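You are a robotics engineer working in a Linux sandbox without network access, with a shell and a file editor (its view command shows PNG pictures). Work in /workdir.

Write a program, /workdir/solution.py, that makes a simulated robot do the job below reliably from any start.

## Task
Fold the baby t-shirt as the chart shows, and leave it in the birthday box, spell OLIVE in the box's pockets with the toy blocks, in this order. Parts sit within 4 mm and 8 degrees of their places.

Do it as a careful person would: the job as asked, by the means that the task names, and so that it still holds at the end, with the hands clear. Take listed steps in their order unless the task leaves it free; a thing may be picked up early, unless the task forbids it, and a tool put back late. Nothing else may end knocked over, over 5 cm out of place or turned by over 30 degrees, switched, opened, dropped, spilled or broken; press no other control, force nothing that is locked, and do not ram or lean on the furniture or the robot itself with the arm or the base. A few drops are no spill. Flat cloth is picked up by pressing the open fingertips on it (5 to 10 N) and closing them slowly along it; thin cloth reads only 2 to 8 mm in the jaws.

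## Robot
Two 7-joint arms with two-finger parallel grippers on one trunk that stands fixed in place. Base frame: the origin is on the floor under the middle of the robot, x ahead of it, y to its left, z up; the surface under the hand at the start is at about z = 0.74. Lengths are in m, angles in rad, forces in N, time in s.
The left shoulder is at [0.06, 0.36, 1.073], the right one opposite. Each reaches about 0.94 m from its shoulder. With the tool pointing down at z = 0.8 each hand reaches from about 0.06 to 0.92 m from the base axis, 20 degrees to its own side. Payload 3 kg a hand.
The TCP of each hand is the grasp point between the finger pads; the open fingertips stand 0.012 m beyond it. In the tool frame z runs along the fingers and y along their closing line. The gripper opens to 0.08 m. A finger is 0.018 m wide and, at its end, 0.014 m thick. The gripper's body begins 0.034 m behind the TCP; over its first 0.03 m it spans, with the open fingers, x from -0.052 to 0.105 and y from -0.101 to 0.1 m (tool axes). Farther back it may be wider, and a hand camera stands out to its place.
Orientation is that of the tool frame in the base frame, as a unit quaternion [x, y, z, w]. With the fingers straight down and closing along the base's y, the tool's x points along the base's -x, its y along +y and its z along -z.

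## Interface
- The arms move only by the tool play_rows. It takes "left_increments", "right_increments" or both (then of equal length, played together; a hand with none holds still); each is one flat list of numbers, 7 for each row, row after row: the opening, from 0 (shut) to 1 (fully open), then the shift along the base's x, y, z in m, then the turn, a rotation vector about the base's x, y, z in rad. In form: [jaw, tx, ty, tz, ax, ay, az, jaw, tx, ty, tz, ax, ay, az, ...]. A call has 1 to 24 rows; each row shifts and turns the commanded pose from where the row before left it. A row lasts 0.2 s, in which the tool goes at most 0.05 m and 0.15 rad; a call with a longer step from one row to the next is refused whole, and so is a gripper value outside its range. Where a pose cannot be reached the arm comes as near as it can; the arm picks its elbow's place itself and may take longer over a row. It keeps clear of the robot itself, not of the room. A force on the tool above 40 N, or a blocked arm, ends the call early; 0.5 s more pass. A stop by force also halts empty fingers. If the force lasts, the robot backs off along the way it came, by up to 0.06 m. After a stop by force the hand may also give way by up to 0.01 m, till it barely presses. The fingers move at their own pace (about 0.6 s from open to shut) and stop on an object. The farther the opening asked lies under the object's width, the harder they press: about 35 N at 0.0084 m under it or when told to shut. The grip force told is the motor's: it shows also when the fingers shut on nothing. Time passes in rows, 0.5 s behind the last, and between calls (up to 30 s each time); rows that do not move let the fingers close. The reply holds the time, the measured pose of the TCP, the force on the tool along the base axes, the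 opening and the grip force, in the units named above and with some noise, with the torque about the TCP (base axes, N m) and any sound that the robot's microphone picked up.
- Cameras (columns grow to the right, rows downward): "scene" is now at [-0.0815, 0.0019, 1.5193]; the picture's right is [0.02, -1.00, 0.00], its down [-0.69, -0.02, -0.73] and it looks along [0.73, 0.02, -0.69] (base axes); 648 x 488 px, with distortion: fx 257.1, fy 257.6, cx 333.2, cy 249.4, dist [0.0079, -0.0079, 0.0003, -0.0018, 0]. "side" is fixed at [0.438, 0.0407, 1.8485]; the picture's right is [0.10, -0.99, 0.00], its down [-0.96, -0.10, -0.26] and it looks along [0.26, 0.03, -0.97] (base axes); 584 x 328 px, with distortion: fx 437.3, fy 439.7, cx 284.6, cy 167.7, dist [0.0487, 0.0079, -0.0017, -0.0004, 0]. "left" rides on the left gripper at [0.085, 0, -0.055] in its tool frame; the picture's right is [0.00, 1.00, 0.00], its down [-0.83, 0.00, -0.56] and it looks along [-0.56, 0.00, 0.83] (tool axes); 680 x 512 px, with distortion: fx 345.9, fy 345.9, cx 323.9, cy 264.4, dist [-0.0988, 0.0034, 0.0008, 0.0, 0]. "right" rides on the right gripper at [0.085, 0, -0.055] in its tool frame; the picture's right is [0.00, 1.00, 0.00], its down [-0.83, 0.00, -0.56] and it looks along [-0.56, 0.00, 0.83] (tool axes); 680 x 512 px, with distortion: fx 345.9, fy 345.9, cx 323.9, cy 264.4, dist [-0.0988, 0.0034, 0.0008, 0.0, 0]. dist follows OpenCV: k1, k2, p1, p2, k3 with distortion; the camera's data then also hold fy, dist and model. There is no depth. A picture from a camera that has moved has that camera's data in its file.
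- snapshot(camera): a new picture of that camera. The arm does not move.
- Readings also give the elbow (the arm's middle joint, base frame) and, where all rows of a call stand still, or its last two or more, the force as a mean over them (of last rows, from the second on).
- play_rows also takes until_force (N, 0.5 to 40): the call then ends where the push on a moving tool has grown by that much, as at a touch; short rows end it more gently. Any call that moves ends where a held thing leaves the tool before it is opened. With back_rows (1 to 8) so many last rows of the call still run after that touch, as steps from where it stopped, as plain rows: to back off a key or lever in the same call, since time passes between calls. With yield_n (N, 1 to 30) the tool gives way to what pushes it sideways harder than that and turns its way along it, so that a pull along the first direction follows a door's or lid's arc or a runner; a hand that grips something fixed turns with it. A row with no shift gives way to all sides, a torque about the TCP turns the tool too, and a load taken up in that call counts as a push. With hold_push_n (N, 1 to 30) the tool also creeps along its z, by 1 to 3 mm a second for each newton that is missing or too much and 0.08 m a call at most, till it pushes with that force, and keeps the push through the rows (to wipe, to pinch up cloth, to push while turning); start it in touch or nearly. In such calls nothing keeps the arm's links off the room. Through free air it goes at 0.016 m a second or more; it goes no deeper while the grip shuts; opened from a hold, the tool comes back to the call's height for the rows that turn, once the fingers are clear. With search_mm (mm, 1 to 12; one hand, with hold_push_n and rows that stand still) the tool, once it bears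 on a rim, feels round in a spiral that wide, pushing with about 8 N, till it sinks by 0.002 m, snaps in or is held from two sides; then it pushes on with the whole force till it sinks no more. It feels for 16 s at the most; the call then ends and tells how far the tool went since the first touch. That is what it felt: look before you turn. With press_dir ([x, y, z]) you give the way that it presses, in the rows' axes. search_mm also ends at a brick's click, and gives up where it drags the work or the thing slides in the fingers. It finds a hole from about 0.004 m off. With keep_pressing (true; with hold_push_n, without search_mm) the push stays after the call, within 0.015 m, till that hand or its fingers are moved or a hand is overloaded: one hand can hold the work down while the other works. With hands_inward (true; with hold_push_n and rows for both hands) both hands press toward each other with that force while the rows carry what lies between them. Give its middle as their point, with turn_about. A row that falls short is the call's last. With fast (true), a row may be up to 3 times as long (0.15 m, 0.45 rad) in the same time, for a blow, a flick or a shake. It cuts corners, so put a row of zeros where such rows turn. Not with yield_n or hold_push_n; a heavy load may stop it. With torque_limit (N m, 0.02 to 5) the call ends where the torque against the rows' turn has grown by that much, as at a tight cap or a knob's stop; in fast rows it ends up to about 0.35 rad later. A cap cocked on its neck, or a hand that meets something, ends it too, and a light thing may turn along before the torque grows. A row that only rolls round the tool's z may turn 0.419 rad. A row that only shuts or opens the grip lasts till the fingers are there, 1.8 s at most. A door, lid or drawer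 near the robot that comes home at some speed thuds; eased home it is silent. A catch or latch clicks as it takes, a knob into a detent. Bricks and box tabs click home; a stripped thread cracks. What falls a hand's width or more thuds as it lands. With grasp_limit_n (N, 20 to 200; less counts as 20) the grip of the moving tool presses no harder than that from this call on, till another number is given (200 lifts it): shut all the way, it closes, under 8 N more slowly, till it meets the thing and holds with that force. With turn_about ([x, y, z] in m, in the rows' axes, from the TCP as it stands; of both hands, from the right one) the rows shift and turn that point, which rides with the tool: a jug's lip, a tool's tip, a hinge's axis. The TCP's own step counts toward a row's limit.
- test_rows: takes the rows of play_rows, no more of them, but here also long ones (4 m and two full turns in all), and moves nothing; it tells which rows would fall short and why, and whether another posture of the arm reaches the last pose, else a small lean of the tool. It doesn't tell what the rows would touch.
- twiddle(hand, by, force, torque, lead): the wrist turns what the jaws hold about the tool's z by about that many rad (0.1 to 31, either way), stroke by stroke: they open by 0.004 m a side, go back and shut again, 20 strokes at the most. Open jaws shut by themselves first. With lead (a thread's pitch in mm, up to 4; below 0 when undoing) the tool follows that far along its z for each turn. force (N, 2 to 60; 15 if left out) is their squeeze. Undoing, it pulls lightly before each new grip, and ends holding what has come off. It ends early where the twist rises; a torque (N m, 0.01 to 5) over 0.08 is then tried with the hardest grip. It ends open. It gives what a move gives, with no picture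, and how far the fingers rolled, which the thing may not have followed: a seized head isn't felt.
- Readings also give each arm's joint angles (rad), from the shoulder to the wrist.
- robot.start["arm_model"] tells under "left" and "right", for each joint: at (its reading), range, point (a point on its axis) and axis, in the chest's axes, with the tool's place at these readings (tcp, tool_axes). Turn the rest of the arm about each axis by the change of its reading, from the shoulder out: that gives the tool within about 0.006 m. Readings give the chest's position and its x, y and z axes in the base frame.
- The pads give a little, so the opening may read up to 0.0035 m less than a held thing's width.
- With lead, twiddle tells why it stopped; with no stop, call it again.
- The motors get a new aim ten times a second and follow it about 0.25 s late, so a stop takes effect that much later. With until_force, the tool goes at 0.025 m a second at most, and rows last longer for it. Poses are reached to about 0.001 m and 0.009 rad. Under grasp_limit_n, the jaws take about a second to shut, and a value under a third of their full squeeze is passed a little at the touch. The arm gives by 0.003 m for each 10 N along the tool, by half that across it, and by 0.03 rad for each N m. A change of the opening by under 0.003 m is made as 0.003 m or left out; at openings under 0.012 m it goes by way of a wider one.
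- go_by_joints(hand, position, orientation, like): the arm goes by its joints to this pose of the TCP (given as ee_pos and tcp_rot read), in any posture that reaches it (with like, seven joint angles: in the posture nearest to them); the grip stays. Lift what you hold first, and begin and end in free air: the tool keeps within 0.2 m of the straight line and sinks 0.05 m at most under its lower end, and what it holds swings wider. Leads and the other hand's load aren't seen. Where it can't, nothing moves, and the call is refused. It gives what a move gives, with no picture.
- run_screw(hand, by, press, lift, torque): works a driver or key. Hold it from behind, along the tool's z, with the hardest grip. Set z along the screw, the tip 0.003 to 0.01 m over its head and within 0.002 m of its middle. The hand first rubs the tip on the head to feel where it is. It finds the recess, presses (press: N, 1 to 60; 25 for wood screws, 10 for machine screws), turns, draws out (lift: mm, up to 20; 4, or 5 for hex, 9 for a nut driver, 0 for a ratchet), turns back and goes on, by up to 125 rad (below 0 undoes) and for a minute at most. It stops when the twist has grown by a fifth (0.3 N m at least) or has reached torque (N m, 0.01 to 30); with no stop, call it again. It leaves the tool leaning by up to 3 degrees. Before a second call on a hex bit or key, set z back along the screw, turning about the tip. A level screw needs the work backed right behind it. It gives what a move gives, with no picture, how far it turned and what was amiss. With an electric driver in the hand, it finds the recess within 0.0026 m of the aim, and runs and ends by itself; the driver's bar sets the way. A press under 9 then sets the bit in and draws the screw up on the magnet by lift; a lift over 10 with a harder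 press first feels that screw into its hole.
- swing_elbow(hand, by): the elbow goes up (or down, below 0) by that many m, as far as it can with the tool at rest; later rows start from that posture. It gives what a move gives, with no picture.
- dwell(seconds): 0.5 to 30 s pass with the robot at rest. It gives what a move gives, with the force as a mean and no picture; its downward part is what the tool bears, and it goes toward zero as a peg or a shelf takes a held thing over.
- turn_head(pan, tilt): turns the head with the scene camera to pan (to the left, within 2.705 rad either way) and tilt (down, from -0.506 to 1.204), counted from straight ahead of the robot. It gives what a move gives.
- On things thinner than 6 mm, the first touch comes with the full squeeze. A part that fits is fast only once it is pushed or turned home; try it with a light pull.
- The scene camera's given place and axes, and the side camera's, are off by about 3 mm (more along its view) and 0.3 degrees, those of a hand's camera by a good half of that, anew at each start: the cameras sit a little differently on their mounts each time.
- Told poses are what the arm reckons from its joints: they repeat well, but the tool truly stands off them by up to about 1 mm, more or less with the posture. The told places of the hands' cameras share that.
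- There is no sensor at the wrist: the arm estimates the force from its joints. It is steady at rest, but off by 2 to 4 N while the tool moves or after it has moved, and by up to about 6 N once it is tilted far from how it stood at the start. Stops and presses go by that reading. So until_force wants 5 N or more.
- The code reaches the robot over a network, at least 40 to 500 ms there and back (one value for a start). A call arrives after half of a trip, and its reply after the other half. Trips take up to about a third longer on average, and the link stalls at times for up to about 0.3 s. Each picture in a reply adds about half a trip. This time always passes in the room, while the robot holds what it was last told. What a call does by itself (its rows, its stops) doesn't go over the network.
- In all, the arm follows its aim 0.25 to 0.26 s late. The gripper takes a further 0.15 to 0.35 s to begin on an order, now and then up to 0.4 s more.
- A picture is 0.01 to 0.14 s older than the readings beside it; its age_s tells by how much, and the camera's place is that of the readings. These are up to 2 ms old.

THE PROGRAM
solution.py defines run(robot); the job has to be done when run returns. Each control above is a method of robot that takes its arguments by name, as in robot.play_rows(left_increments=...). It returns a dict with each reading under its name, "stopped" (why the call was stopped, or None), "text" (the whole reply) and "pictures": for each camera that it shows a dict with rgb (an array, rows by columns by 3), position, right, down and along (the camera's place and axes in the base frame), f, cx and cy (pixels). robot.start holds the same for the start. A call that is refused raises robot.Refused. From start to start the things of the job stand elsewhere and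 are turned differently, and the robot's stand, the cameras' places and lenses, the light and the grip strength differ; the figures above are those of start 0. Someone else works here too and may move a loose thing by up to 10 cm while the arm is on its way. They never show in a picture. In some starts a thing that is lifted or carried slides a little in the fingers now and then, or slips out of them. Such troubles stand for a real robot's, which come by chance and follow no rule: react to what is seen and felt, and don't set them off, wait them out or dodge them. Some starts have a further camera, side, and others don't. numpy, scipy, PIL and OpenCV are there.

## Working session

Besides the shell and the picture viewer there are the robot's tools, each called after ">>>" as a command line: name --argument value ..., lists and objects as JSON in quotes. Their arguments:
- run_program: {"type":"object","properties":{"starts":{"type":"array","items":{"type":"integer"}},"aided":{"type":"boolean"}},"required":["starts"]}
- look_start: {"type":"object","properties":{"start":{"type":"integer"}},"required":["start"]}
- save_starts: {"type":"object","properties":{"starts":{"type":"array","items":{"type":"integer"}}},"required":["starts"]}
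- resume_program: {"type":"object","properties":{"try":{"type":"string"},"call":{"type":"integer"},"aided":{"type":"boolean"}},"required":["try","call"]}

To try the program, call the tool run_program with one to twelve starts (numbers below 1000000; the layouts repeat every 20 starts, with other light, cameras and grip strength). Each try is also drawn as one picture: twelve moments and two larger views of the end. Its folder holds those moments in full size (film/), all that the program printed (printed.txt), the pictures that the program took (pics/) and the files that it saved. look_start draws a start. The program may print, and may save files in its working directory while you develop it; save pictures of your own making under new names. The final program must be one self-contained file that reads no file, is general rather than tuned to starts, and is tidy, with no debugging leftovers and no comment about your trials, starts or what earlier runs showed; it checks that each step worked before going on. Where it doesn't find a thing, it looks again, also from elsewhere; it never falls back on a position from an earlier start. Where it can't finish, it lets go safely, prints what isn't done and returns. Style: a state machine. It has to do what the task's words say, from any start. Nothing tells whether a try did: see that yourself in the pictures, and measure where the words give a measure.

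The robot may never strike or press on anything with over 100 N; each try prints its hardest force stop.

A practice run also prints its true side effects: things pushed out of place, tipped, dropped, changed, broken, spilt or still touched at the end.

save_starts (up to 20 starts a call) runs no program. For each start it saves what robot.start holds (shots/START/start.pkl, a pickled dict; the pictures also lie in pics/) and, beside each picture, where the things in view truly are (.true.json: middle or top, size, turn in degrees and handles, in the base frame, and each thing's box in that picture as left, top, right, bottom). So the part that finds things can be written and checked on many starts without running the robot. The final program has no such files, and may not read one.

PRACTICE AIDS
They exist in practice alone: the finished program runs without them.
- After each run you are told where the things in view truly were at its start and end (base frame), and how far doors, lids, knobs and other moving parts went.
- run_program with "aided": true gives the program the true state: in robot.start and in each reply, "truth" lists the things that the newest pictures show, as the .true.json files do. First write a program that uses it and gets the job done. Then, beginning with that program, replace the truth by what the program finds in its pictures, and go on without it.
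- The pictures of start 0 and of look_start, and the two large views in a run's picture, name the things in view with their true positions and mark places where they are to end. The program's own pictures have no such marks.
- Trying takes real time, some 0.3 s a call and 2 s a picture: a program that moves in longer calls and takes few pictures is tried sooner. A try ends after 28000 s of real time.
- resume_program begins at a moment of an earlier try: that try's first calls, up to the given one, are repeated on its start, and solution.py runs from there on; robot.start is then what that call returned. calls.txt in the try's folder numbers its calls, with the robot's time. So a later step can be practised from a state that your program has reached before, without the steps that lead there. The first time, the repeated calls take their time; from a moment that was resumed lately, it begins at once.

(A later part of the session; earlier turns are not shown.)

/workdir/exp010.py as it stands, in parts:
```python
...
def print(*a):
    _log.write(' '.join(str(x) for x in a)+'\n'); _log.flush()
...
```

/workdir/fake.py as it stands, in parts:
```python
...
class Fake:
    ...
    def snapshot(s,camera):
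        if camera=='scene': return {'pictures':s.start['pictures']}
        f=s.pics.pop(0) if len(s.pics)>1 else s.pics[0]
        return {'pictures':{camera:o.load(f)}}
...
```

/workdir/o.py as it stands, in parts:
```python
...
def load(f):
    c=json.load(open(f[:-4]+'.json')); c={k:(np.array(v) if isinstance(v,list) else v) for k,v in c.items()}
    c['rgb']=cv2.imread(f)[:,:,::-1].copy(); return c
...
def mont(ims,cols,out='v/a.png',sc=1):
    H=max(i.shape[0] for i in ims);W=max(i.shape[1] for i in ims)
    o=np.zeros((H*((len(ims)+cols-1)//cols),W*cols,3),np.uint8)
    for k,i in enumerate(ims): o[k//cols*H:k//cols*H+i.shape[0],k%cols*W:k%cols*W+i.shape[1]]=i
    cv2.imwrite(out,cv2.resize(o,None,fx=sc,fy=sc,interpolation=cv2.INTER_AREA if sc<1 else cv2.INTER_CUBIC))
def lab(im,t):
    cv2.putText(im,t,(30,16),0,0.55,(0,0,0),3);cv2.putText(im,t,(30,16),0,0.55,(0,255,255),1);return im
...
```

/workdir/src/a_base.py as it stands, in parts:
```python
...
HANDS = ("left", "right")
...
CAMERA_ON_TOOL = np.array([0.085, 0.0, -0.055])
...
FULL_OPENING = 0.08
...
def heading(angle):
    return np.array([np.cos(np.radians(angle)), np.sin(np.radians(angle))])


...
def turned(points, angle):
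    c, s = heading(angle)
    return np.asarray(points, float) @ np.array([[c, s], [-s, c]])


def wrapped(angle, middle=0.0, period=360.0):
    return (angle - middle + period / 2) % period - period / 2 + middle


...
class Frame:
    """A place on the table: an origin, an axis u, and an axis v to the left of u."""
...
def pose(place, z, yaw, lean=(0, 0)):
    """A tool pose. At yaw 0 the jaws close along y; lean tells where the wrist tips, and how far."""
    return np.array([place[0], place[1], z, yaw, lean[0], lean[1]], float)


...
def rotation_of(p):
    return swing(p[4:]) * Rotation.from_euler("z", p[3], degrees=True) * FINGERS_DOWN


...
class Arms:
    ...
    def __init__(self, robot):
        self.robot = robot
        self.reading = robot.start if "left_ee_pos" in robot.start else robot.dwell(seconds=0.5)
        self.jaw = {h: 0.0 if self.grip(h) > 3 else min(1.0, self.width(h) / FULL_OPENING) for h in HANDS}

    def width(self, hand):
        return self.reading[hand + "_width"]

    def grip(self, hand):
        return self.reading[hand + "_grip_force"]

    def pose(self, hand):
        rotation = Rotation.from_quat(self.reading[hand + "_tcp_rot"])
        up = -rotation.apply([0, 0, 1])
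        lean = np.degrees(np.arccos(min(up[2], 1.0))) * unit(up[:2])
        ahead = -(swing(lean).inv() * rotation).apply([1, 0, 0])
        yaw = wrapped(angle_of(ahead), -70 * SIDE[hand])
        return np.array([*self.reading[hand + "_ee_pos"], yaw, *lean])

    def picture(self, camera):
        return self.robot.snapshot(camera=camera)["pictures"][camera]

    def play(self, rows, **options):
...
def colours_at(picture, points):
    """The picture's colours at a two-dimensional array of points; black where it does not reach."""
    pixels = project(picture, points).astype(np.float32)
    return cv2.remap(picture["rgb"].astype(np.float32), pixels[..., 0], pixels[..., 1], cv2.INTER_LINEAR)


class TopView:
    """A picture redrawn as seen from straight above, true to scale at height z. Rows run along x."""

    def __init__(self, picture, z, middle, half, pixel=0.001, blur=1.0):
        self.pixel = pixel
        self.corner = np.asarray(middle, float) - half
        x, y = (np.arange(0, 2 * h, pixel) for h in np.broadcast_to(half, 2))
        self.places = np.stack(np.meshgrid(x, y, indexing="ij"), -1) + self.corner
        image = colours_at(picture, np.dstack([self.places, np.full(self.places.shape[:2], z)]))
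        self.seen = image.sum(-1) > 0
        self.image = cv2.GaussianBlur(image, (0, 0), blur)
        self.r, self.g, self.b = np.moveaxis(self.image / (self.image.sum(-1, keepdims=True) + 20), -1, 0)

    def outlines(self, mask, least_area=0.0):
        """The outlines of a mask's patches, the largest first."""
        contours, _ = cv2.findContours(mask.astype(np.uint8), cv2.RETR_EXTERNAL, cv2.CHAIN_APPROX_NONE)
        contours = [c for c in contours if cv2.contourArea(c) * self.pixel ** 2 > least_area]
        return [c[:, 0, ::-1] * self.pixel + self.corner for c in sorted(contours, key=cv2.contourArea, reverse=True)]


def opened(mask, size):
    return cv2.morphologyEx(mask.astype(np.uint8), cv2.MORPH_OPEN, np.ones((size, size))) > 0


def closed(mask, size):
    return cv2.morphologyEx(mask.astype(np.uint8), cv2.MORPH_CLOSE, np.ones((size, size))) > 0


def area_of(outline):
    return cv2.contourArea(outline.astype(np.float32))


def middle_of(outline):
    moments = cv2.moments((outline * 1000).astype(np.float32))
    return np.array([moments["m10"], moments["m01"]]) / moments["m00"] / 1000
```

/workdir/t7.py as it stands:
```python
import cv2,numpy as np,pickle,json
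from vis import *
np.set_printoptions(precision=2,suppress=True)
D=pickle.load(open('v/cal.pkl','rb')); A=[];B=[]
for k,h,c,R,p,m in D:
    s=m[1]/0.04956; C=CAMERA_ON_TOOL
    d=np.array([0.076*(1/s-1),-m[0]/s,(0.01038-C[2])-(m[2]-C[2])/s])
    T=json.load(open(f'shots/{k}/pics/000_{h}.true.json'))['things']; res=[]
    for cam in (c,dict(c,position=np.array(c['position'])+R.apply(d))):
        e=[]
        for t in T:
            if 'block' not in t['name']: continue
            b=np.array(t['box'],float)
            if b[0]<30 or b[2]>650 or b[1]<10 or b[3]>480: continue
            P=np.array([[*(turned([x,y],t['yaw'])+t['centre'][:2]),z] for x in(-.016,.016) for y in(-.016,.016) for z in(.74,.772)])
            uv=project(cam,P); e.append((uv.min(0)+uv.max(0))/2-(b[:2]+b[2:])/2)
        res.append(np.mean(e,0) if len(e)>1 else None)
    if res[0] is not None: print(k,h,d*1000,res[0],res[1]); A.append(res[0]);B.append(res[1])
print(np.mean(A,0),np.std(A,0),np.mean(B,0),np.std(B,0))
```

```bash
cd /workdir; sed -i "s/if 'block' not in t\['name'\]: continue/if 'block' not in t['name'] or 'box' not in t: continue/" t7.py; python3 t7.py | tail -22
```

```text
7 left [0.82 1.3  0.18] [0.69 0.13] [0.1  0.44]
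8 left [1.6  0.02 0.13] [ 0.93 -0.97] [0.89 0.01]
9 left [ 0.3  -0.58  0.75] [-0.33 -1.23] [ 0.12 -0.76]
9 right [0.67 1.48 1.75] [ 2.1  -0.58] [1.73 0.51]
10 left [ 0.07 -1.6  -1.01] [-1.95  0.61] [-0.78  0.26]
10 right [1.74 1.67 0.52] [ 2.22 -0.52] [1.01 0.54]
11 left [ 1.61 -1.25 -1.74] [-1.88 -0.24] [-1.03 -0.11]
12 left [ 0.27 -0.01 -0.73] [-1.52 -0.65] [-1.55 -0.83]
13 left [-0.54 -0.87  1.26] [-0.87  0.19] [-0.26  0.58]
13 right [0.66 0.91 0.6 ] [ 0.64 -0.74] [ 0.21 -0.18]
14 left [-1.59 -0.93  1.51] [-1.66 -0.86] [-0.75 -1.2 ]
14 right [-1.24 -0.19  2.41] [-3.71 -0.  ] [-2.28  0.3 ]
15 left [ 0.95 -0.49 -1.79] [-0.93 -0.34] [-0.45 -0.7 ]
15 right [-0.36  2.24 -0.08] [2.79 0.74] [1.61 0.61]
16 left [-1.43  0.72  1.85] [ 0.54 -0.02] [ 0.03 -0.1 ]
17 left [ 0.65 -0.86 -2.7 ] [-0.55 -1.34] [ 0.13 -2.23]
17 right [-2.93 -1.11  2.49] [-3.31 -0.11] [-1.16 -0.36]
18 left [ 1.02 -0.36 -1.89] [-0.66  1.94] [0.17 1.35]
18 right [ 0.62 -0.22 -1.01] [0.47 0.01] [ 0.04 -0.1 ]
19 left [ 0.23  2.47 -2.31] [1.43 1.12] [-0.39  0.  ]
19 right [ 2.28  0.89 -1.29] [ 1.67 -1.63] [-0.22 -1.13]
[-0.08 -0.18] [1.68 1.06] [-0.13 -0.11] [0.95 0.79]
```

```bash
cd /workdir; python3 - <<'E'
s=open('src/a_base.py').read()
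s=s.replace('''        self.jaw = {h: 0.0 if self.grip(h) > 3 else min(1.0, self.width(h) / FULL_OPENING) for h in HANDS}
''','''        self.jaw = {h: 0.0 if self.grip(h) > 3 else min(1.0, self.width(h) / FULL_OPENING) for h in HANDS}
        self.mount_errors = {h: [] for h in HANDS}
''')
s=s.replace('''        return self.robot.snapshot(camera=camera)["pictures"][camera]
''','''        """A new picture; that of a hand's camera comes with the camera's corrected place."""
        picture = self.robot.snapshot(camera=camera)["pictures"][camera]
        if camera not in HANDS:
            return picture
        errors = self.mount_errors[camera]
        if self.width(camera) > FULL_OPENING - 0.0005:
            errors.append(mount_error(picture))
        if not errors:
            return picture
        shift = rotation_of(self.pose(camera)).apply(np.median(errors, axis=0))
        return dict(picture, position=np.asarray(picture["position"]) + shift)
''')
s=s.replace('''class TopView:''','''def peak_of(values, places):
    k = int(np.clip(np.argmax(values), 1, len(values) - 2))
    before, top, after = values[k - 1:k + 2]
    return places[k] + (places[1] - places[0]) * np.clip(0.5 * (after - before) / max(2 * top - before - after, 1e-9), -1, 1)


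def mount_error(picture):
    """How far a hand's camera sits off its told place (tool axes), from where it sees the open pads."""
    face, pad_back, pad_end = 0.009, 0.04956, 0.0104
    camera = dict(picture, position=CAMERA_ON_TOOL, right=[0, 1, 0], down=[-0.829, 0, -0.559], along=[-0.559, 0, 0.829])
    z, y = np.arange(-0.008, 0.022, 0.0002), np.arange(-0.06, 0.06, 0.0002)
    zs, ys = np.meshgrid(z, y, indexing="ij")
    grey = cv2.GaussianBlur(colours_at(camera, np.dstack([0 * ys + face, ys, zs])).mean(-1), (0, 0), 2)
    rise_z, rise_y = np.gradient(np.log(grey + 10))
    backs, ends = [], []
    for side in (1, -1):
        near = np.abs(side * y - pad_back) < 0.0045
        backs.append(peak_of(side * rise_y[(z > -0.002) & (z < 0.005)].mean(0)[near], y[near]))
        near = np.abs(z - pad_end) < 0.006
        profile = rise_z[:, np.abs(backs[-1] - side * 0.0045 - y) < 0.0025].mean(1)[near]
        ends.append((profile.max(), peak_of(profile, z[near])))
    scale = (backs[0] - backs[1]) / 2 / pad_back
    error = [(CAMERA_ON_TOOL[0] - face) * (1 / scale - 1), -np.mean(backs) / scale,
             pad_end - CAMERA_ON_TOOL[2] - (max(ends)[1] - CAMERA_ON_TOOL[2]) / scale]
    return np.clip(error, -0.004, 0.004)


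class TopView:''')
s=s.replace('''def opened(mask''','''    def sample(self, layer, places):
        """A layer of this view at a two-dimensional array of places."""
        cells = ((places - self.corner) / self.pixel).astype(np.float32)
        return cv2.remap(layer.astype(np.float32), cells[..., 1], cells[..., 0], cv2.INTER_LINEAR,
                         borderMode=cv2.BORDER_REPLICATE)

    def best_frame(self, layer, points, weights, guess, shift, turn):
        """The frame near a guess in which the weighted points gather the most of a layer, and that sum."""
        grid = np.linspace(-1, 1, 9)
        offsets = np.stack(np.meshgrid(grid, grid), -1).reshape(-1, 1, 2)
        while shift > self.pixel / 3:
            angles = guess.angle + turn * grid[::2]
            sums = np.array([self.sample(layer, guess.origin + shift * offsets + turned(points, a)) @ weights
                             for a in angles])
            i, k = np.unravel_index(np.argmax(sums), sums.shape)
            guess = Frame(guess.origin + shift * offsets[k, 0], angles[i])
            shift, turn = shift / 2.5, turn / 2
        return guess, sums[i, k]


def opened(mask''').replace('''reverse=True)]


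    def sample''','''reverse=True)]

    def sample''')
open('src/a_base.py','w').write(s)
E
cat > src/c_box_vision.py <<'E'
# ---------------------------------------------------------------- seeing the box

# The box's frame has its origin in the middle pocket; u points from the box's front to its back.
BOX_SIZE, BOX_MIDDLE, BOX_FRONT, BOX_SIDE = np.array([0.31, 0.26]), -0.116, -0.267, 0.126
BOX_FLOOR, RIM, POCKET_FLOOR = 0.744, 0.774, 0.762
POCKETS = np.array([[0.0, 0.096 - 0.048 * k] for k in range(5)])
POCKET = 0.033


def square(side, count=8):
    """Points on a square's sides, clear of its corners."""
    line = np.stack([np.full(count, side / 2), np.linspace(-0.012, 0.012, count)], -1)
    return np.concatenate([turned(line, a) for a in (0, 90, 180, 270)])


def pink_places(picture, near, half, pixel):
    view = TopView(picture, RIM, near, half, pixel, blur=0.7)
    pink = (view.r - view.g > 0.035) & (view.r - view.g < 0.17) & (view.b - view.g > -0.012) & (view.r > view.b)
    count, labels, stats, _ = cv2.connectedComponentsWithStats(closed(pink, 5).astype(np.uint8))
    long_ones = [k for k in range(1, count) if stats[k, 2:4].max() * pixel > 0.09]
    return view.places[np.isin(labels, long_ones) & pink]


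def fit_pockets(picture, guess, which, shift, pixel):
    """The box's frame from the rims of some pockets, and how clearly they showed."""
    view = TopView(picture, RIM, guess.origin, 0.15, pixel)
    gap = 2 * pixel
    points = np.concatenate([POCKETS[k] + square(POCKET + side * gap) for side in (1, -1) for k in which])
    weights = np.repeat([2, -2], len(points) // 2) / len(points)
    green = np.where(view.seen, view.image[..., 1], np.median(view.image[..., 1]))
    return view.best_frame(np.log(green + 10), points, weights, guess, shift, 2.0)


def find_box(picture, near, empty=range(5)):
    """The box's frame, in a picture taken from above it; or None."""
    pink = pink_places(picture, near, 0.28, 0.001)
    if len(pink) < 500:
        return None
    middle, size, angle = cv2.minAreaRect(pink.astype(np.float32))
    if np.abs(np.sort(size)[::-1] - BOX_SIZE).max() > 0.02:
        return None
    angle = wrapped(angle + (90 if size[1] > size[0] else 0), 0, 180)
    frame = Frame(middle - BOX_MIDDLE * heading(angle), angle)
    if not len(empty):
        return frame
    frame, clearness = fit_pockets(picture, frame, empty, 0.008, 0.001)
    return frame if clearness > 0.08 else None


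E
cat src/[a-c]_*.py > vis.py; cat > t8.py <<'E'
import o,cv2,numpy as np,pickle,time
from vis import *
np.set_printoptions(precision=4,suppress=True)
ims=[]
for k in range(20):
    s=pickle.load(open(f'shots/{k}/start.pkl','rb')); c=s['pictures']['scene']
    P=pink_places(c,(0.73,-0.1),(0.25,0.65),0.003)
    v=TopView(c,0.755,(0.73,-0.1),(0.25,0.65),0.003)
    teal=(v.g-v.r>0.07)&(np.abs(v.b-v.g)<0.065); O=v.outlines(opened(teal,3),0.004)
    print(k,len(P),(P.min(0)+P.max(0))/2 if len(P) else None,np.ptp(P,axis=0) if len(P) else 0,[ (middle_of(x),round(area_of(x),3)) for x in O])
    im=v.image.astype(np.uint8)[:,:,::-1].copy()
    for p in P: q=((p-v.corner)/0.003+.5).astype(int); im[q[0],q[1]]=(255,0,255)
    ims.append(o.lab(im[::-1,::-1].copy(),str(k)))
o.mont(ims,4)
for k in (0,1,5,6,9,10,12,13):
    T=pickle.load(open(f'runs/010_start{k}/shots.pkl','rb'))
    for t in T:
        if t['tag'] in('box','box3'):
            c=t['pic']; d=mount_error(c); c=dict(c,position=np.array(c['position'])+Rotation.from_quat(t['rot']['right']).apply(d))
            t0=time.time()
            if t['tag']=='box':
                B=find_box(c,(0.725,-0.3 if k!=9 else -0.5)); print(k,d*1000,B and (B.origin,round(B.angle,2),fit_pockets(c,B,range(5),0.004,0.001)[1]),round(time.time()-t0,2))
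            elif k in(6,9,12):
                F,s=fit_pockets(c,B,range(4),0.006,0.0004); print('   close',d*1000,F.origin,round(F.angle,2),s,round(time.time()-t0,2))
E
python3 t8.py
```

```text
0 1175 [ 0.678 -0.3  ] [0.252 0.258] [(array([0.7749, 0.0943]), 0.022)]
1 1689 [ 0.702 -0.294] [0.312 0.27 ] [(array([0.7743, 0.0982]), 0.023)]
2 1510 [ 0.6705 -0.2865] [0.255 0.261] [(array([0.7663, 0.1044]), 0.023)]
3 1448 [ 0.684  -0.2985] [0.294 0.261] [(array([0.7606, 0.0921]), 0.023)]
4 1785 [ 0.6675 -0.2925] [0.261 0.267] [(array([0.759 , 0.0959]), 0.021)]
5 1915 [ 0.6945 -0.2925] [0.315 0.267] [(array([0.7645, 0.099 ]), 0.023)]
6 1426 [ 0.684  -0.2895] [0.288 0.261] [(array([0.7594, 0.1024]), 0.023)]
7 2045 [ 0.705 -0.3  ] [0.324 0.27 ] [(array([0.7776, 0.0961]), 0.023)]
8 1679 [ 0.696 -0.288] [0.3   0.264] [(array([0.7685, 0.103 ]), 0.023)]
9 2129 [ 0.7095 -0.486 ] [0.333 0.276] [(array([ 0.7701, -0.0972]), 0.023)]
10 1719 [ 0.678 -0.3  ] [0.264 0.27 ] [(array([0.7739, 0.0949]), 0.023)]
11 1544 [ 0.6945 -0.2955] [0.303 0.267] [(array([0.7691, 0.0969]), 0.023)]
12 1993 [ 0.702 -0.3  ] [0.324 0.27 ] [(array([0.769 , 0.0915]), 0.022)]
13 1803 [ 0.7035 -0.294 ] [0.327 0.264] [(array([0.7699, 0.1004]), 0.023)]
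14 1935 [ 0.684  -0.2895] [0.324 0.267] [(array([0.7606, 0.1011]), 0.022)]
15 1558 [ 0.687 -0.291] [0.288 0.27 ] [(array([0.7768, 0.1021]), 0.022)]
16 1851 [ 0.699  -0.2955] [0.312 0.267] [(array([0.7703, 0.0965]), 0.023)]
17 1937 [ 0.6765 -0.0255] [0.267 0.795] [(array([0.7521, 0.108 ]), 0.019)]
18 1456 [ 0.7035 -0.2985] [0.309 0.267] [(array([0.7744, 0.0953]), 0.023)]
19 1187 [ 0.6735 -0.288 ] [0.255 0.258] [(array([0.7718, 0.1067]), 0.022)]
0 [ 2.1146 -0.7557 -1.9491] None 0.04
1 [-0.4467 -2.1901 -0.4185] (array([ 0.8377, -0.3015]), -0.12, np.float64(0.2819090366363528)) 0.07
5 [ 0.3593 -0.6455  1.1465] (array([ 0.838, -0.3  ]), 0.0, np.float64(0.3177404969930653)) 0.07
6 [-0.767   0.5873 -0.0991] (array([ 0.837 , -0.2999]), 0.25, np.float64(0.3022646933794022)) 0.07
   close [-0.8213  0.6569 -0.0411] [ 0.8403 -0.3008] 0.0 0.2902866266667843 0.11
9 [0.8926 1.4574 1.6111] (array([ 0.839 , -0.5014]), 0.0, np.float64(0.2890141814947116)) 0.07
   close [0.9543 1.4464 1.5465] [ 0.8409 -0.5014] -0.25 0.26425496861338615 0.08
10 [1.96   1.7023 0.6024] (array([ 0.8385, -0.301 ]), -0.25, np.float64(0.285271987318993)) 0.07
12 [ 0.4626  1.4408 -0.8256] (array([ 0.8371, -0.3035]), 0.0, np.float64(0.2951591372489939)) 0.07
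   close [ 0.4193  1.4922 -0.742 ] [ 0.8399 -0.3038] -0.12 0.30521365627646446 0.07
13 [0.8172 0.9357 0.8643] (array([ 0.8391, -0.3009]), -0.25, np.float64(0.315689888596535)) 0.07
```

View /workdir/v/a.png

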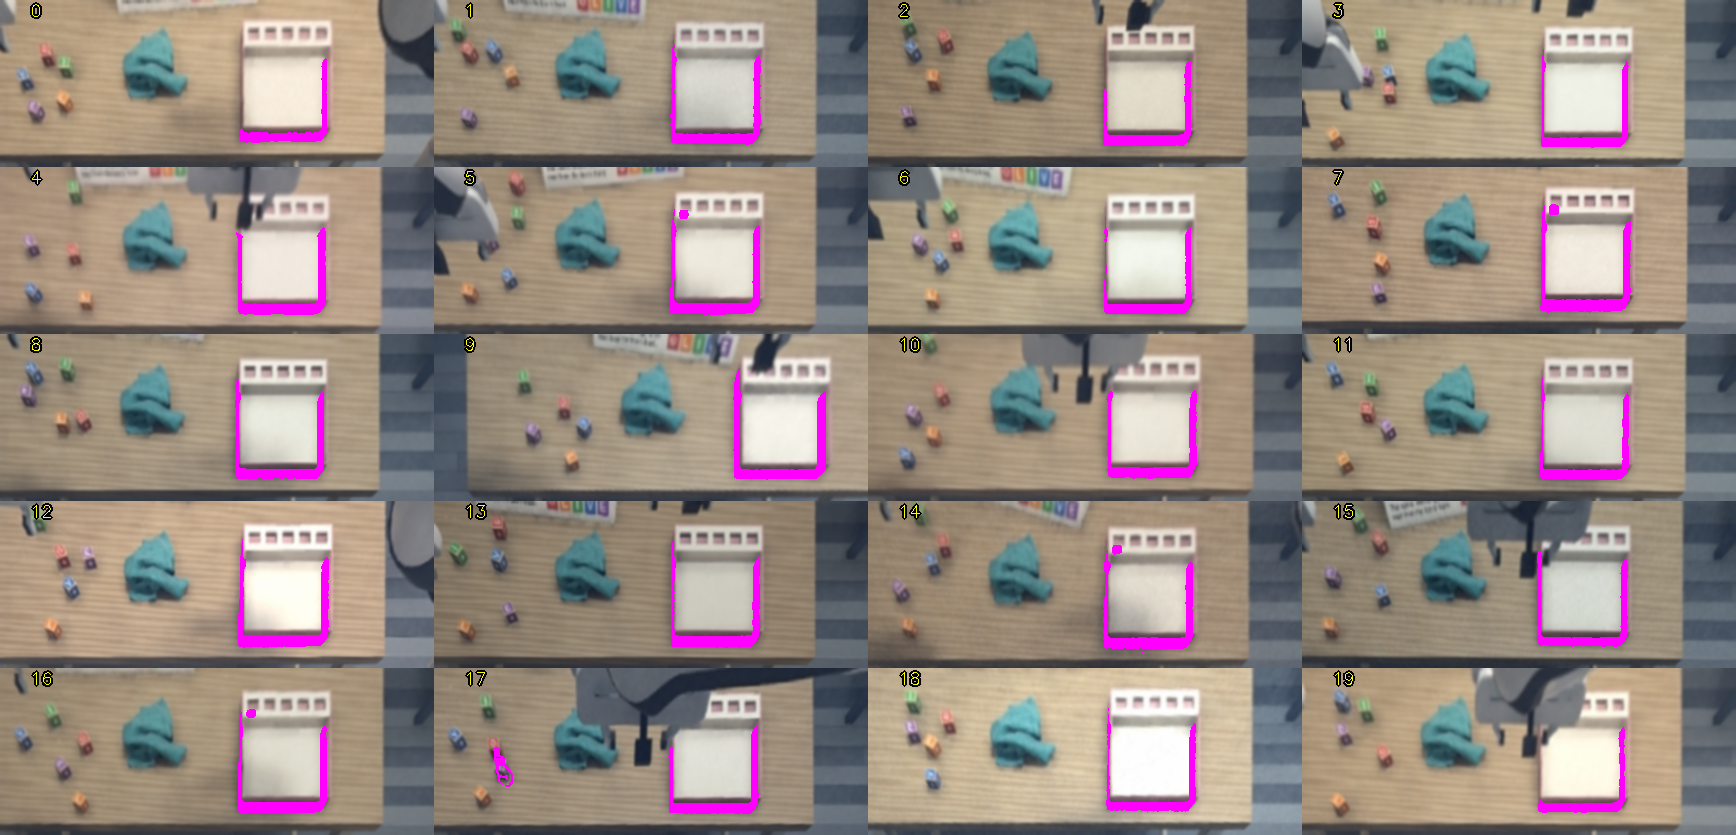

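```bash
cd /workdir && ls && ls src runs && cat src/a_base.py
```

```text
exp009.py
exp010.py
fake.py
lib0.py
lib1.py
lib2.py
lib3.py
log.txt
m.py
o.py
pics
runs
seq.py
shots
solution.py
src
start0
summ.py
t1.py
t2.py
t3.py
t4.py
t5.py
t6.py
t7.py
t8.py
v
vis.py
runs:
002_start0
003_start0
004_start0
004_start1
004_start2
004_start3
004_start4
004_start5
005_start0
005_start1
005_start10
005_start2
005_start3
005_start4
005_start5
005_start6
005_start8
006_start0
006_start1
006_start10
006_start11
006_start12
006_start2
006_start3
006_start4
006_start5
006_start6
006_start7
006_start8
007_start0
007_start1
007_start3
008_start0
008_start1
008_start10
008_start11
008_start12
008_start13
008_start2
008_start3
008_start4
008_start5
008_start6
008_start8
009_start0
009_start1
009_start10
009_start11
009_start12
009_start13
009_start2
009_start3
009_start4
009_start5
009_start6
009_start8
010_start0
010_start1
010_start10
010_start12
010_start13
010_start5
010_start6
010_start9
011_start0
012_start1

src:
a_base.py
b_shirt_vision.py
c_box_vision.py
"""Fold the baby t-shirt into the birthday box, then spell OLIVE in the box's pockets.

The job is a state machine (class Job). Every state looks, acts and names the next state;
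the next look is the check of what the last state did.
Lengths are in m, angles in degrees, forces in N.
"""
import cv2
import numpy as np
from scipy.optimize import least_squares
from scipy.spatial import cKDTree
from scipy.spatial.transform import Rotation

# ---------------------------------------------------------------- robot and table

HANDS = ("left", "right")
SIDE = {"left": 1, "right": -1}
SHOULDER = {"left": np.array([0.06, 0.36, 1.073]), "right": np.array([0.06, -0.36, 1.073])}
WRIST_BACK, WRIST_ASIDE, MAX_STRETCH = 0.207, 0.088, 0.708
CAMERA_ON_TOOL = np.array([0.085, 0.0, -0.055])
FINGERS_DOWN = Rotation.from_quat([0, 1, 0, 0])
FULL_OPENING = 0.08
TABLE = 0.74


class Trouble(Exception):
    """A step did not work out."""


class Slipped(Trouble):
    """What a hand held has left it."""


# ---------------------------------------------------------------- plane geometry

def unit(v):
    v = np.asarray(v, float)
    return v / max(np.linalg.norm(v), 1e-9)


def heading(angle):
    return np.array([np.cos(np.radians(angle)), np.sin(np.radians(angle))])


def angle_of(v):
    return np.degrees(np.arctan2(v[1], v[0]))


def turned(points, angle):
    c, s = heading(angle)
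    return np.asarray(points, float) @ np.array([[c, s], [-s, c]])


def wrapped(angle, middle=0.0, period=360.0):
    return (angle - middle + period / 2) % period - period / 2 + middle


def extreme(points, direction):
    return points[np.argmax(points @ np.asarray(direction, float))]


class Frame:
    """A place on the table: an origin, an axis u, and an axis v to the left of u."""

    def __init__(self, origin, angle):
        self.origin, self.angle = np.array(origin, float), float(angle)
        self.u, self.v = heading(angle), heading(angle + 90)

    def world(self, points):
        return turned(points, self.angle) + self.origin

    def local(self, points):
        return turned(np.asarray(points) - self.origin, -self.angle)

    def toward(self, other, part):
        return Frame(self.origin + part * (other.origin - self.origin),
                     self.angle + part * wrapped(other.angle - self.angle))


# ---------------------------------------------------------------- arms

def pose(place, z, yaw, lean=(0, 0)):
    """A tool pose. At yaw 0 the jaws close along y; lean tells where the wrist tips, and how far."""
    return np.array([place[0], place[1], z, yaw, lean[0], lean[1]], float)


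def raised(p, by):
    return p + [0, 0, by, 0, 0, 0]


def at_height(p, z):
    return raised(p, z - p[2])


def swing(lean):
    lean = np.radians(lean)
    return Rotation.from_rotvec(np.stack([-lean[..., 1], lean[..., 0], 0 * lean[..., 0]], -1))


def rotation_of(p):
    return swing(p[4:]) * Rotation.from_euler("z", p[3], degrees=True) * FINGERS_DOWN


def stretch(hand, position, leans):
    """How far the arm has to stretch for a tool position, for each of the leans."""
    axis = swing(leans).apply([0, 0, -1])
    back = SHOULDER[hand] - (position - WRIST_BACK * axis)
    along = (back * axis).sum(-1)
    aside = np.linalg.norm(back - along[..., None] * axis, axis=-1)
    return np.hypot(along, aside - WRIST_ASIDE)


def in_reach(hand, p):
    """The pose, leaned toward the shoulder as far as is needed to reach it."""
    leans = p[4:] + np.arange(0, 56, 0.5)[:, None] * unit(SHOULDER[hand][:2] - p[:2])
    good = stretch(hand, p[:3], leans) <= MAX_STRETCH
    if not good.any():
        raise Trouble(f"{np.round(p[:3], 2)} is out of the {hand} hand's reach")
    return np.concatenate([p[:4], leans[np.argmax(good)]])


def camera_pose(place, z, yaw, tip=0.0):
    """The tool pose that puts a hand's camera at a place, tipped toward looking straight down."""
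    p = pose(place, z, yaw, tip * heading(yaw))
    p[:3] -= rotation_of(p).apply(CAMERA_ON_TOOL)
    return p


class Arms:
    """Moves the two hands through poses and keeps the newest readings."""

    def __init__(self, robot):
        self.robot = robot
        self.reading = robot.start if "left_ee_pos" in robot.start else robot.dwell(seconds=0.5)
        self.jaw = {h: 0.0 if self.grip(h) > 3 else min(1.0, self.width(h) / FULL_OPENING) for h in HANDS}
        self.mount_errors = {h: [] for h in HANDS}

    def width(self, hand):
        return self.reading[hand + "_width"]

    def grip(self, hand):
        return self.reading[hand + "_grip_force"]

    def pose(self, hand):
        rotation = Rotation.from_quat(self.reading[hand + "_tcp_rot"])
        up = -rotation.apply([0, 0, 1])
        lean = np.degrees(np.arccos(min(up[2], 1.0))) * unit(up[:2])
        ahead = -(swing(lean).inv() * rotation).apply([1, 0, 0])
        yaw = wrapped(angle_of(ahead), -70 * SIDE[hand])
        return np.array([*self.reading[hand + "_ee_pos"], yaw, *lean])

    def picture(self, camera):
        """A new picture; that of a hand's camera comes with the camera's corrected place."""
        picture = self.robot.snapshot(camera=camera)["pictures"][camera]
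        if camera not in HANDS:
            return picture
        errors = self.mount_errors[camera]
        if self.width(camera) > FULL_OPENING - 0.0005:
            errors.append(mount_error(picture))
        if not errors:
            return picture
        shift = rotation_of(self.pose(camera)).apply(np.median(errors, axis=0))
        return dict(picture, position=np.asarray(picture["position"]) + shift)

    def play(self, rows, **options):
        """Plays rows (a list for each hand); tells why they were stopped, or None."""
        count = len(next(iter(rows.values())))
        for first in range(0, count, 24):
            part = {h: rows[h][first:first + 24] for h in rows}
            increments = {h + "_increments": [float(x) for row in part[h] for x in row] for h in part}
            self.reading = self.robot.play_rows(**increments, **options)
            self.jaw.update({h: part[h][-1][0] for h in part})
            if self.reading["stopped"]:
                return self.reading["stopped"]
        return None

    def set_jaws(self, hands, *openings, **options):
        return self.play({h: [[opening] + [0] * 6 for opening in openings] for h in hands}, **options)

    @staticmethod
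    def leg(hand, start, end, count):
        """Shifts and turns that lead from one pose to another in so many rows."""
        poses = [start] + [in_reach(hand, start + (end - start) * k / count) for k in range(1, count)] + [end]
        turns = [rotation_of(p) for p in poses]
        return np.array([[*(q[:3] - p[:3]), *(b * a.inv()).as_rotvec()]
                         for p, q, a, b in zip(poses, poses[1:], turns, turns[1:])])

    def move(self, paths, jaw=None, step=0.049, **options):
        """Takes each hand through its list of poses, in step with the other."""
        now = {h: self.pose(h) for h in paths}
        rows = {h: [] for h in paths}
        for goals in zip(*paths.values()):
            goal = {h: in_reach(h, p) for h, p in zip(paths, goals)}
            count = int(max(max(np.linalg.norm(goal[h][:3] - now[h][:3]) / step,
                                np.linalg.norm(goal[h][3:] - now[h][3:]) / 8.4) for h in paths)) + 1
            while True:
                legs = {h: self.leg(h, now[h], goal[h], count) for h in paths}
                if max(np.linalg.norm(leg[:, 3:], axis=1).max() for leg in legs.values()) < 0.149:
                    break
                count += 1
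                if count > 80:
                    raise Trouble("there is no smooth way to a pose")
            for h in paths:
                opening = jaw.get(h) if isinstance(jaw, dict) else jaw
                rows[h] += [[self.jaw[h] if opening is None else opening, *row] for row in legs[h]]
            now = goal
        stopped = self.play(rows, **options)
        if stopped and "left the tool" in stopped:
            raise Slipped(stopped)
        if stopped and "until_force" not in options:
            raise Trouble(stopped)
        if not options and any(np.linalg.norm(self.pose(h)[:3] - now[h][:3]) > 0.01 for h in paths):
            raise Trouble("a hand fell short of its pose")
        return stopped

    def go(self, hand, *poses, **options):
        return self.move({hand: poses}, **options)

    def rise(self, hands, z):
        low = [h for h in hands if self.pose(h)[2] < z - 0.005]
        if low:
            self.move({h: [at_height(self.pose(h), z)] for h in low})


# ---------------------------------------------------------------- pictures

def project(picture, points):
    """Pixels of points in the base frame."""
    ray = points - np.asarray(picture["position"])
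    depth = np.maximum(ray @ np.asarray(picture["along"]), 1e-3)
    x, y = ray @ np.asarray(picture["right"]) / depth, ray @ np.asarray(picture["down"]) / depth
    k1, k2, p1, p2, k3 = picture.get("dist", [0] * 5)
    r2 = np.minimum(x * x + y * y, 2.5)
    gain = 1 + r2 * (k1 + r2 * (k2 + r2 * k3))
    column = picture["cx"] + picture["f"] * (x * gain + 2 * p1 * x * y + p2 * (r2 + 2 * x * x))
    row = picture["cy"] + picture.get("fy", picture["f"]) * (y * gain + p1 * (r2 + 2 * y * y) + 2 * p2 * x * y)
    return np.stack([column, row], -1)


def colours_at(picture, points):
    """The picture's colours at a two-dimensional array of points; black where it does not reach."""
    pixels = project(picture, points).astype(np.float32)
    return cv2.remap(picture["rgb"].astype(np.float32), pixels[..., 0], pixels[..., 1], cv2.INTER_LINEAR)


def peak_of(values, places):
    k = int(np.clip(np.argmax(values), 1, len(values) - 2))
    before, top, after = values[k - 1:k + 2]
    return places[k] + (places[1] - places[0]) * np.clip(0.5 * (after - before) / max(2 * top - before - after, 1e-9), -1, 1)


def mount_error(picture):
    """How far a hand's camera sits off its told place (tool axes), from where it sees the open pads."""
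    face, pad_back, pad_end = 0.009, 0.04956, 0.0104
    camera = dict(picture, position=CAMERA_ON_TOOL, right=[0, 1, 0], down=[-0.829, 0, -0.559], along=[-0.559, 0, 0.829])
    z, y = np.arange(-0.008, 0.022, 0.0002), np.arange(-0.06, 0.06, 0.0002)
    zs, ys = np.meshgrid(z, y, indexing="ij")
    grey = cv2.GaussianBlur(colours_at(camera, np.dstack([0 * ys + face, ys, zs])).mean(-1), (0, 0), 2)
    rise_z, rise_y = np.gradient(np.log(grey + 10))
    backs, ends = [], []
    for side in (1, -1):
        near = np.abs(side * y - pad_back) < 0.0045
        backs.append(peak_of(side * rise_y[(z > -0.002) & (z < 0.005)].mean(0)[near], y[near]))
        near = np.abs(z - pad_end) < 0.006
        profile = rise_z[:, np.abs(backs[-1] - side * 0.0045 - y) < 0.0025].mean(1)[near]
        ends.append((profile.max(), peak_of(profile, z[near])))
    scale = (backs[0] - backs[1]) / 2 / pad_back
    error = [(CAMERA_ON_TOOL[0] - face) * (1 / scale - 1), -np.mean(backs) / scale,
             pad_end - CAMERA_ON_TOOL[2] - (max(ends)[1] - CAMERA_ON_TOOL[2]) / scale]
    return np.clip(error, -0.004, 0.004)


class TopView:
    """A picture redrawn as seen from straight above, true to scale at height z. Rows run along x."""

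    def __init__(self, picture, z, middle, half, pixel=0.001, blur=1.0):
        self.pixel = pixel
        self.corner = np.asarray(middle, float) - half
        x, y = (np.arange(0, 2 * h, pixel) for h in np.broadcast_to(half, 2))
        self.places = np.stack(np.meshgrid(x, y, indexing="ij"), -1) + self.corner
        image = colours_at(picture, np.dstack([self.places, np.full(self.places.shape[:2], z)]))
        self.seen = image.sum(-1) > 0
        self.image = cv2.GaussianBlur(image, (0, 0), blur)
        self.r, self.g, self.b = np.moveaxis(self.image / (self.image.sum(-1, keepdims=True) + 20), -1, 0)

    def outlines(self, mask, least_area=0.0):
        """The outlines of a mask's patches, the largest first."""
        contours, _ = cv2.findContours(mask.astype(np.uint8), cv2.RETR_EXTERNAL, cv2.CHAIN_APPROX_NONE)
        contours = [c for c in contours if cv2.contourArea(c) * self.pixel ** 2 > least_area]
        return [c[:, 0, ::-1] * self.pixel + self.corner for c in sorted(contours, key=cv2.contourArea, reverse=True)]

    def sample(self, layer, places):
        """A layer of this view at a two-dimensional array of places."""
        cells = ((places - self.corner) / self.pixel).astype(np.float32)
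        return cv2.remap(layer.astype(np.float32), cells[..., 1], cells[..., 0], cv2.INTER_LINEAR,
                         borderMode=cv2.BORDER_REPLICATE)

    def best_frame(self, layer, points, weights, guess, shift, turn):
        """The frame near a guess in which the weighted points gather the most of a layer, and that sum."""
        grid = np.linspace(-1, 1, 9)
        offsets = np.stack(np.meshgrid(grid, grid), -1).reshape(-1, 1, 2)
        while shift > self.pixel / 3:
            angles = guess.angle + turn * grid[::2]
            sums = np.array([self.sample(layer, guess.origin + shift * offsets + turned(points, a)) @ weights
                             for a in angles])
            i, k = np.unravel_index(np.argmax(sums), sums.shape)
            guess = Frame(guess.origin + shift * offsets[k, 0], angles[i])
            shift, turn = shift / 2.5, turn / 2
        return guess, sums[i, k]


def opened(mask, size):
    return cv2.morphologyEx(mask.astype(np.uint8), cv2.MORPH_OPEN, np.ones((size, size))) > 0


def closed(mask, size):
    return cv2.morphologyEx(mask.astype(np.uint8), cv2.MORPH_CLOSE, np.ones((size, size))) > 0


def area_of(outline):
    return cv2.contourArea(outline.astype(np.float32))


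def middle_of(outline):
    moments = cv2.moments((outline * 1000).astype(np.float32))
    return np.array([moments["m10"], moments["m01"]]) / moments["m00"] / 1000
```

```bash
cd /workdir && cat src/b_shirt_vision.py src/c_box_vision.py
```

```text
# ---------------------------------------------------------------- seeing the shirt

# The flat shirt's left half: u runs from the hem to the collar, whose tips lie at u = 0.
SHIRT_HALF = np.array([[-0.012, 0.0], [-0.008, 0.028], [0.0, 0.042], [-0.022, 0.075], [-0.073, 0.205],
                       [-0.146, 0.172], [-0.141, 0.131], [-0.340, 0.124], [-0.340, 0.0]])
SHIRT_LENGTH, HEM_HALF = 0.34, 0.124


def along_polygon(corners, spacing=0.005):
    return np.concatenate([np.linspace(a, b, int(np.linalg.norm(b - a) / spacing) + 1, endpoint=False)
                           for a, b in zip(corners, corners[1:])])


SHIRT_EDGE = np.concatenate([along_polygon(SHIRT_HALF), along_polygon(SHIRT_HALF * [1, -1])])


def shirt_outline(picture, near, z, pixel=0.001, half=0.33):
    view = TopView(picture, z, near, half, pixel)
    teal = (view.g - view.r > 0.07) & (np.abs(view.b - view.g) < 0.065)
    outlines = view.outlines(opened(teal, 3), 0.008)
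    return outlines[0] if outlines else None


def table_edge(picture, y):
    """The x at which the wood begins, or None."""
    view = TopView(picture, TABLE, (0.55, y), (0.2, 0.25), 0.002)
    wood = (view.r - view.b > 0.035) & (view.r > view.g)
    floor = view.seen & (view.b > view.r - 0.01) & (view.g - view.r < 0.05)
    steps = np.array([(wood[k:k + 6].mean(0) * floor[k - 6:k].mean(0)).mean() for k in range(6, len(wood) - 6)])
    return view.places[6 + np.argmax(steps), 0, 0] if steps.max() > 0.15 else None


def fit_shirt(outline, edge, template=SHIRT_EDGE, guesses=range(0, 360, 30)):
    """Lays the flat shirt's edge on an outline; gives its frame and the share of the edge that fits."""
    tree = cKDTree(outline)

    def misses(x):
        points = Frame(x[:2], x[2]).world(template)
        return np.where(points[:, 0] > edge + 0.005, tree.query(points)[0], 0.004)

    def share(x):
        on_table = Frame(x[:2], x[2]).world(template)[:, 0] > edge + 0.005
        return (misses(x)[on_table] < 0.007).sum() / max(on_table.sum(), 0.7 * len(template))

    fits = []
    for angle in guesses:
        x = np.array([*(middle_of(outline) + 0.17 * heading(angle)), angle])
        for scale in (0.02, 0.003):
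            x = least_squares(misses, x, loss="cauchy", f_scale=scale, x_scale=[0.01, 0.01, 3],
                              diff_step=1e-3, max_nfev=25).x
        fits.append(x)
    best = max(fits, key=share)
    return Frame(best[:2], best[2]), share(best)


def reach_at(points, u, side, band=0.004):
    """How far an outline (in a frame's axes) reaches to one side at a given u."""
    near = points[np.abs(points[:, 0] - u) < band]
    if not len(near):
        raise Trouble("the shirt is shorter than it should be")
    return (side * near[:, 1]).max()


def end_at(points, v, side):
    """How far an outline (in a frame's axes) reaches ahead (side 1) or back (-1) at a given v."""
    return side * reach_at(points[:, ::-1], v, side)


def fit_band(outline, angle, trim=(0.02, 0.04)):
    """The frame of a band of cloth that runs about along angle, with its origin in the middle."""
    frame = Frame(middle_of(outline), angle)
    for _ in range(3):
        points = frame.local(outline)
        stations = np.linspace(points[:, 0].min() + trim[0], points[:, 0].max() - trim[1], 20)
        middles = [(reach_at(points, u, 1) - reach_at(points, u, -1)) / 2 for u in stations]
        slope, offset = np.polyfit(stations, middles, 1)
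        frame = Frame(frame.world([0, offset]), frame.angle + np.degrees(np.arctan(slope)))
    return frame


# ---------------------------------------------------------------- seeing the box

# The box's frame has its origin in the middle pocket; u points from the box's front to its back.
BOX_SIZE, BOX_MIDDLE, BOX_FRONT, BOX_SIDE = np.array([0.31, 0.26]), -0.116, -0.267, 0.126
BOX_FLOOR, RIM, POCKET_FLOOR = 0.744, 0.774, 0.762
POCKETS = np.array([[0.0, 0.096 - 0.048 * k] for k in range(5)])
POCKET = 0.033


def square(side, count=8):
    """Points on a square's sides, clear of its corners."""
    line = np.stack([np.full(count, side / 2), np.linspace(-0.012, 0.012, count)], -1)
    return np.concatenate([turned(line, a) for a in (0, 90, 180, 270)])


def pink_places(picture, near, half, pixel):
    view = TopView(picture, RIM, near, half, pixel, blur=0.7)
    pink = (view.r - view.g > 0.035) & (view.r - view.g < 0.17) & (view.b - view.g > -0.012) & (view.r > view.b)
    count, labels, stats, _ = cv2.connectedComponentsWithStats(closed(pink, 5).astype(np.uint8))
    long_ones = [k for k in range(1, count) if stats[k, 2:4].max() * pixel > 0.09]
    return view.places[np.isin(labels, long_ones) & pink]


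def fit_pockets(picture, guess, which, shift, pixel):
    """The box's frame from the rims of some pockets, and how clearly they showed."""
    view = TopView(picture, RIM, guess.origin, 0.15, pixel)
    gap = 2 * pixel
    points = np.concatenate([POCKETS[k] + square(POCKET + side * gap) for side in (1, -1) for k in which])
    weights = np.repeat([2, -2], len(points) // 2) / len(points)
    green = np.where(view.seen, view.image[..., 1], np.median(view.image[..., 1]))
    return view.best_frame(np.log(green + 10), points, weights, guess, shift, 2.0)


def find_box(picture, near, empty=range(5)):
    """The box's frame, in a picture taken from above it; or None."""
    pink = pink_places(picture, near, 0.28, 0.001)
    if len(pink) < 500:
        return None
    middle, size, angle = cv2.minAreaRect(pink.astype(np.float32))
    if np.abs(np.sort(size)[::-1] - BOX_SIZE).max() > 0.02:
        return None
    angle = wrapped(angle + (90 if size[1] > size[0] else 0), 0, 180)
    frame = Frame(middle - BOX_MIDDLE * heading(angle), angle)
    if not len(empty):
        return frame
    frame, clearness = fit_pockets(picture, frame, empty, 0.008, 0.001)
    return frame if clearness > 0.08 else None
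```

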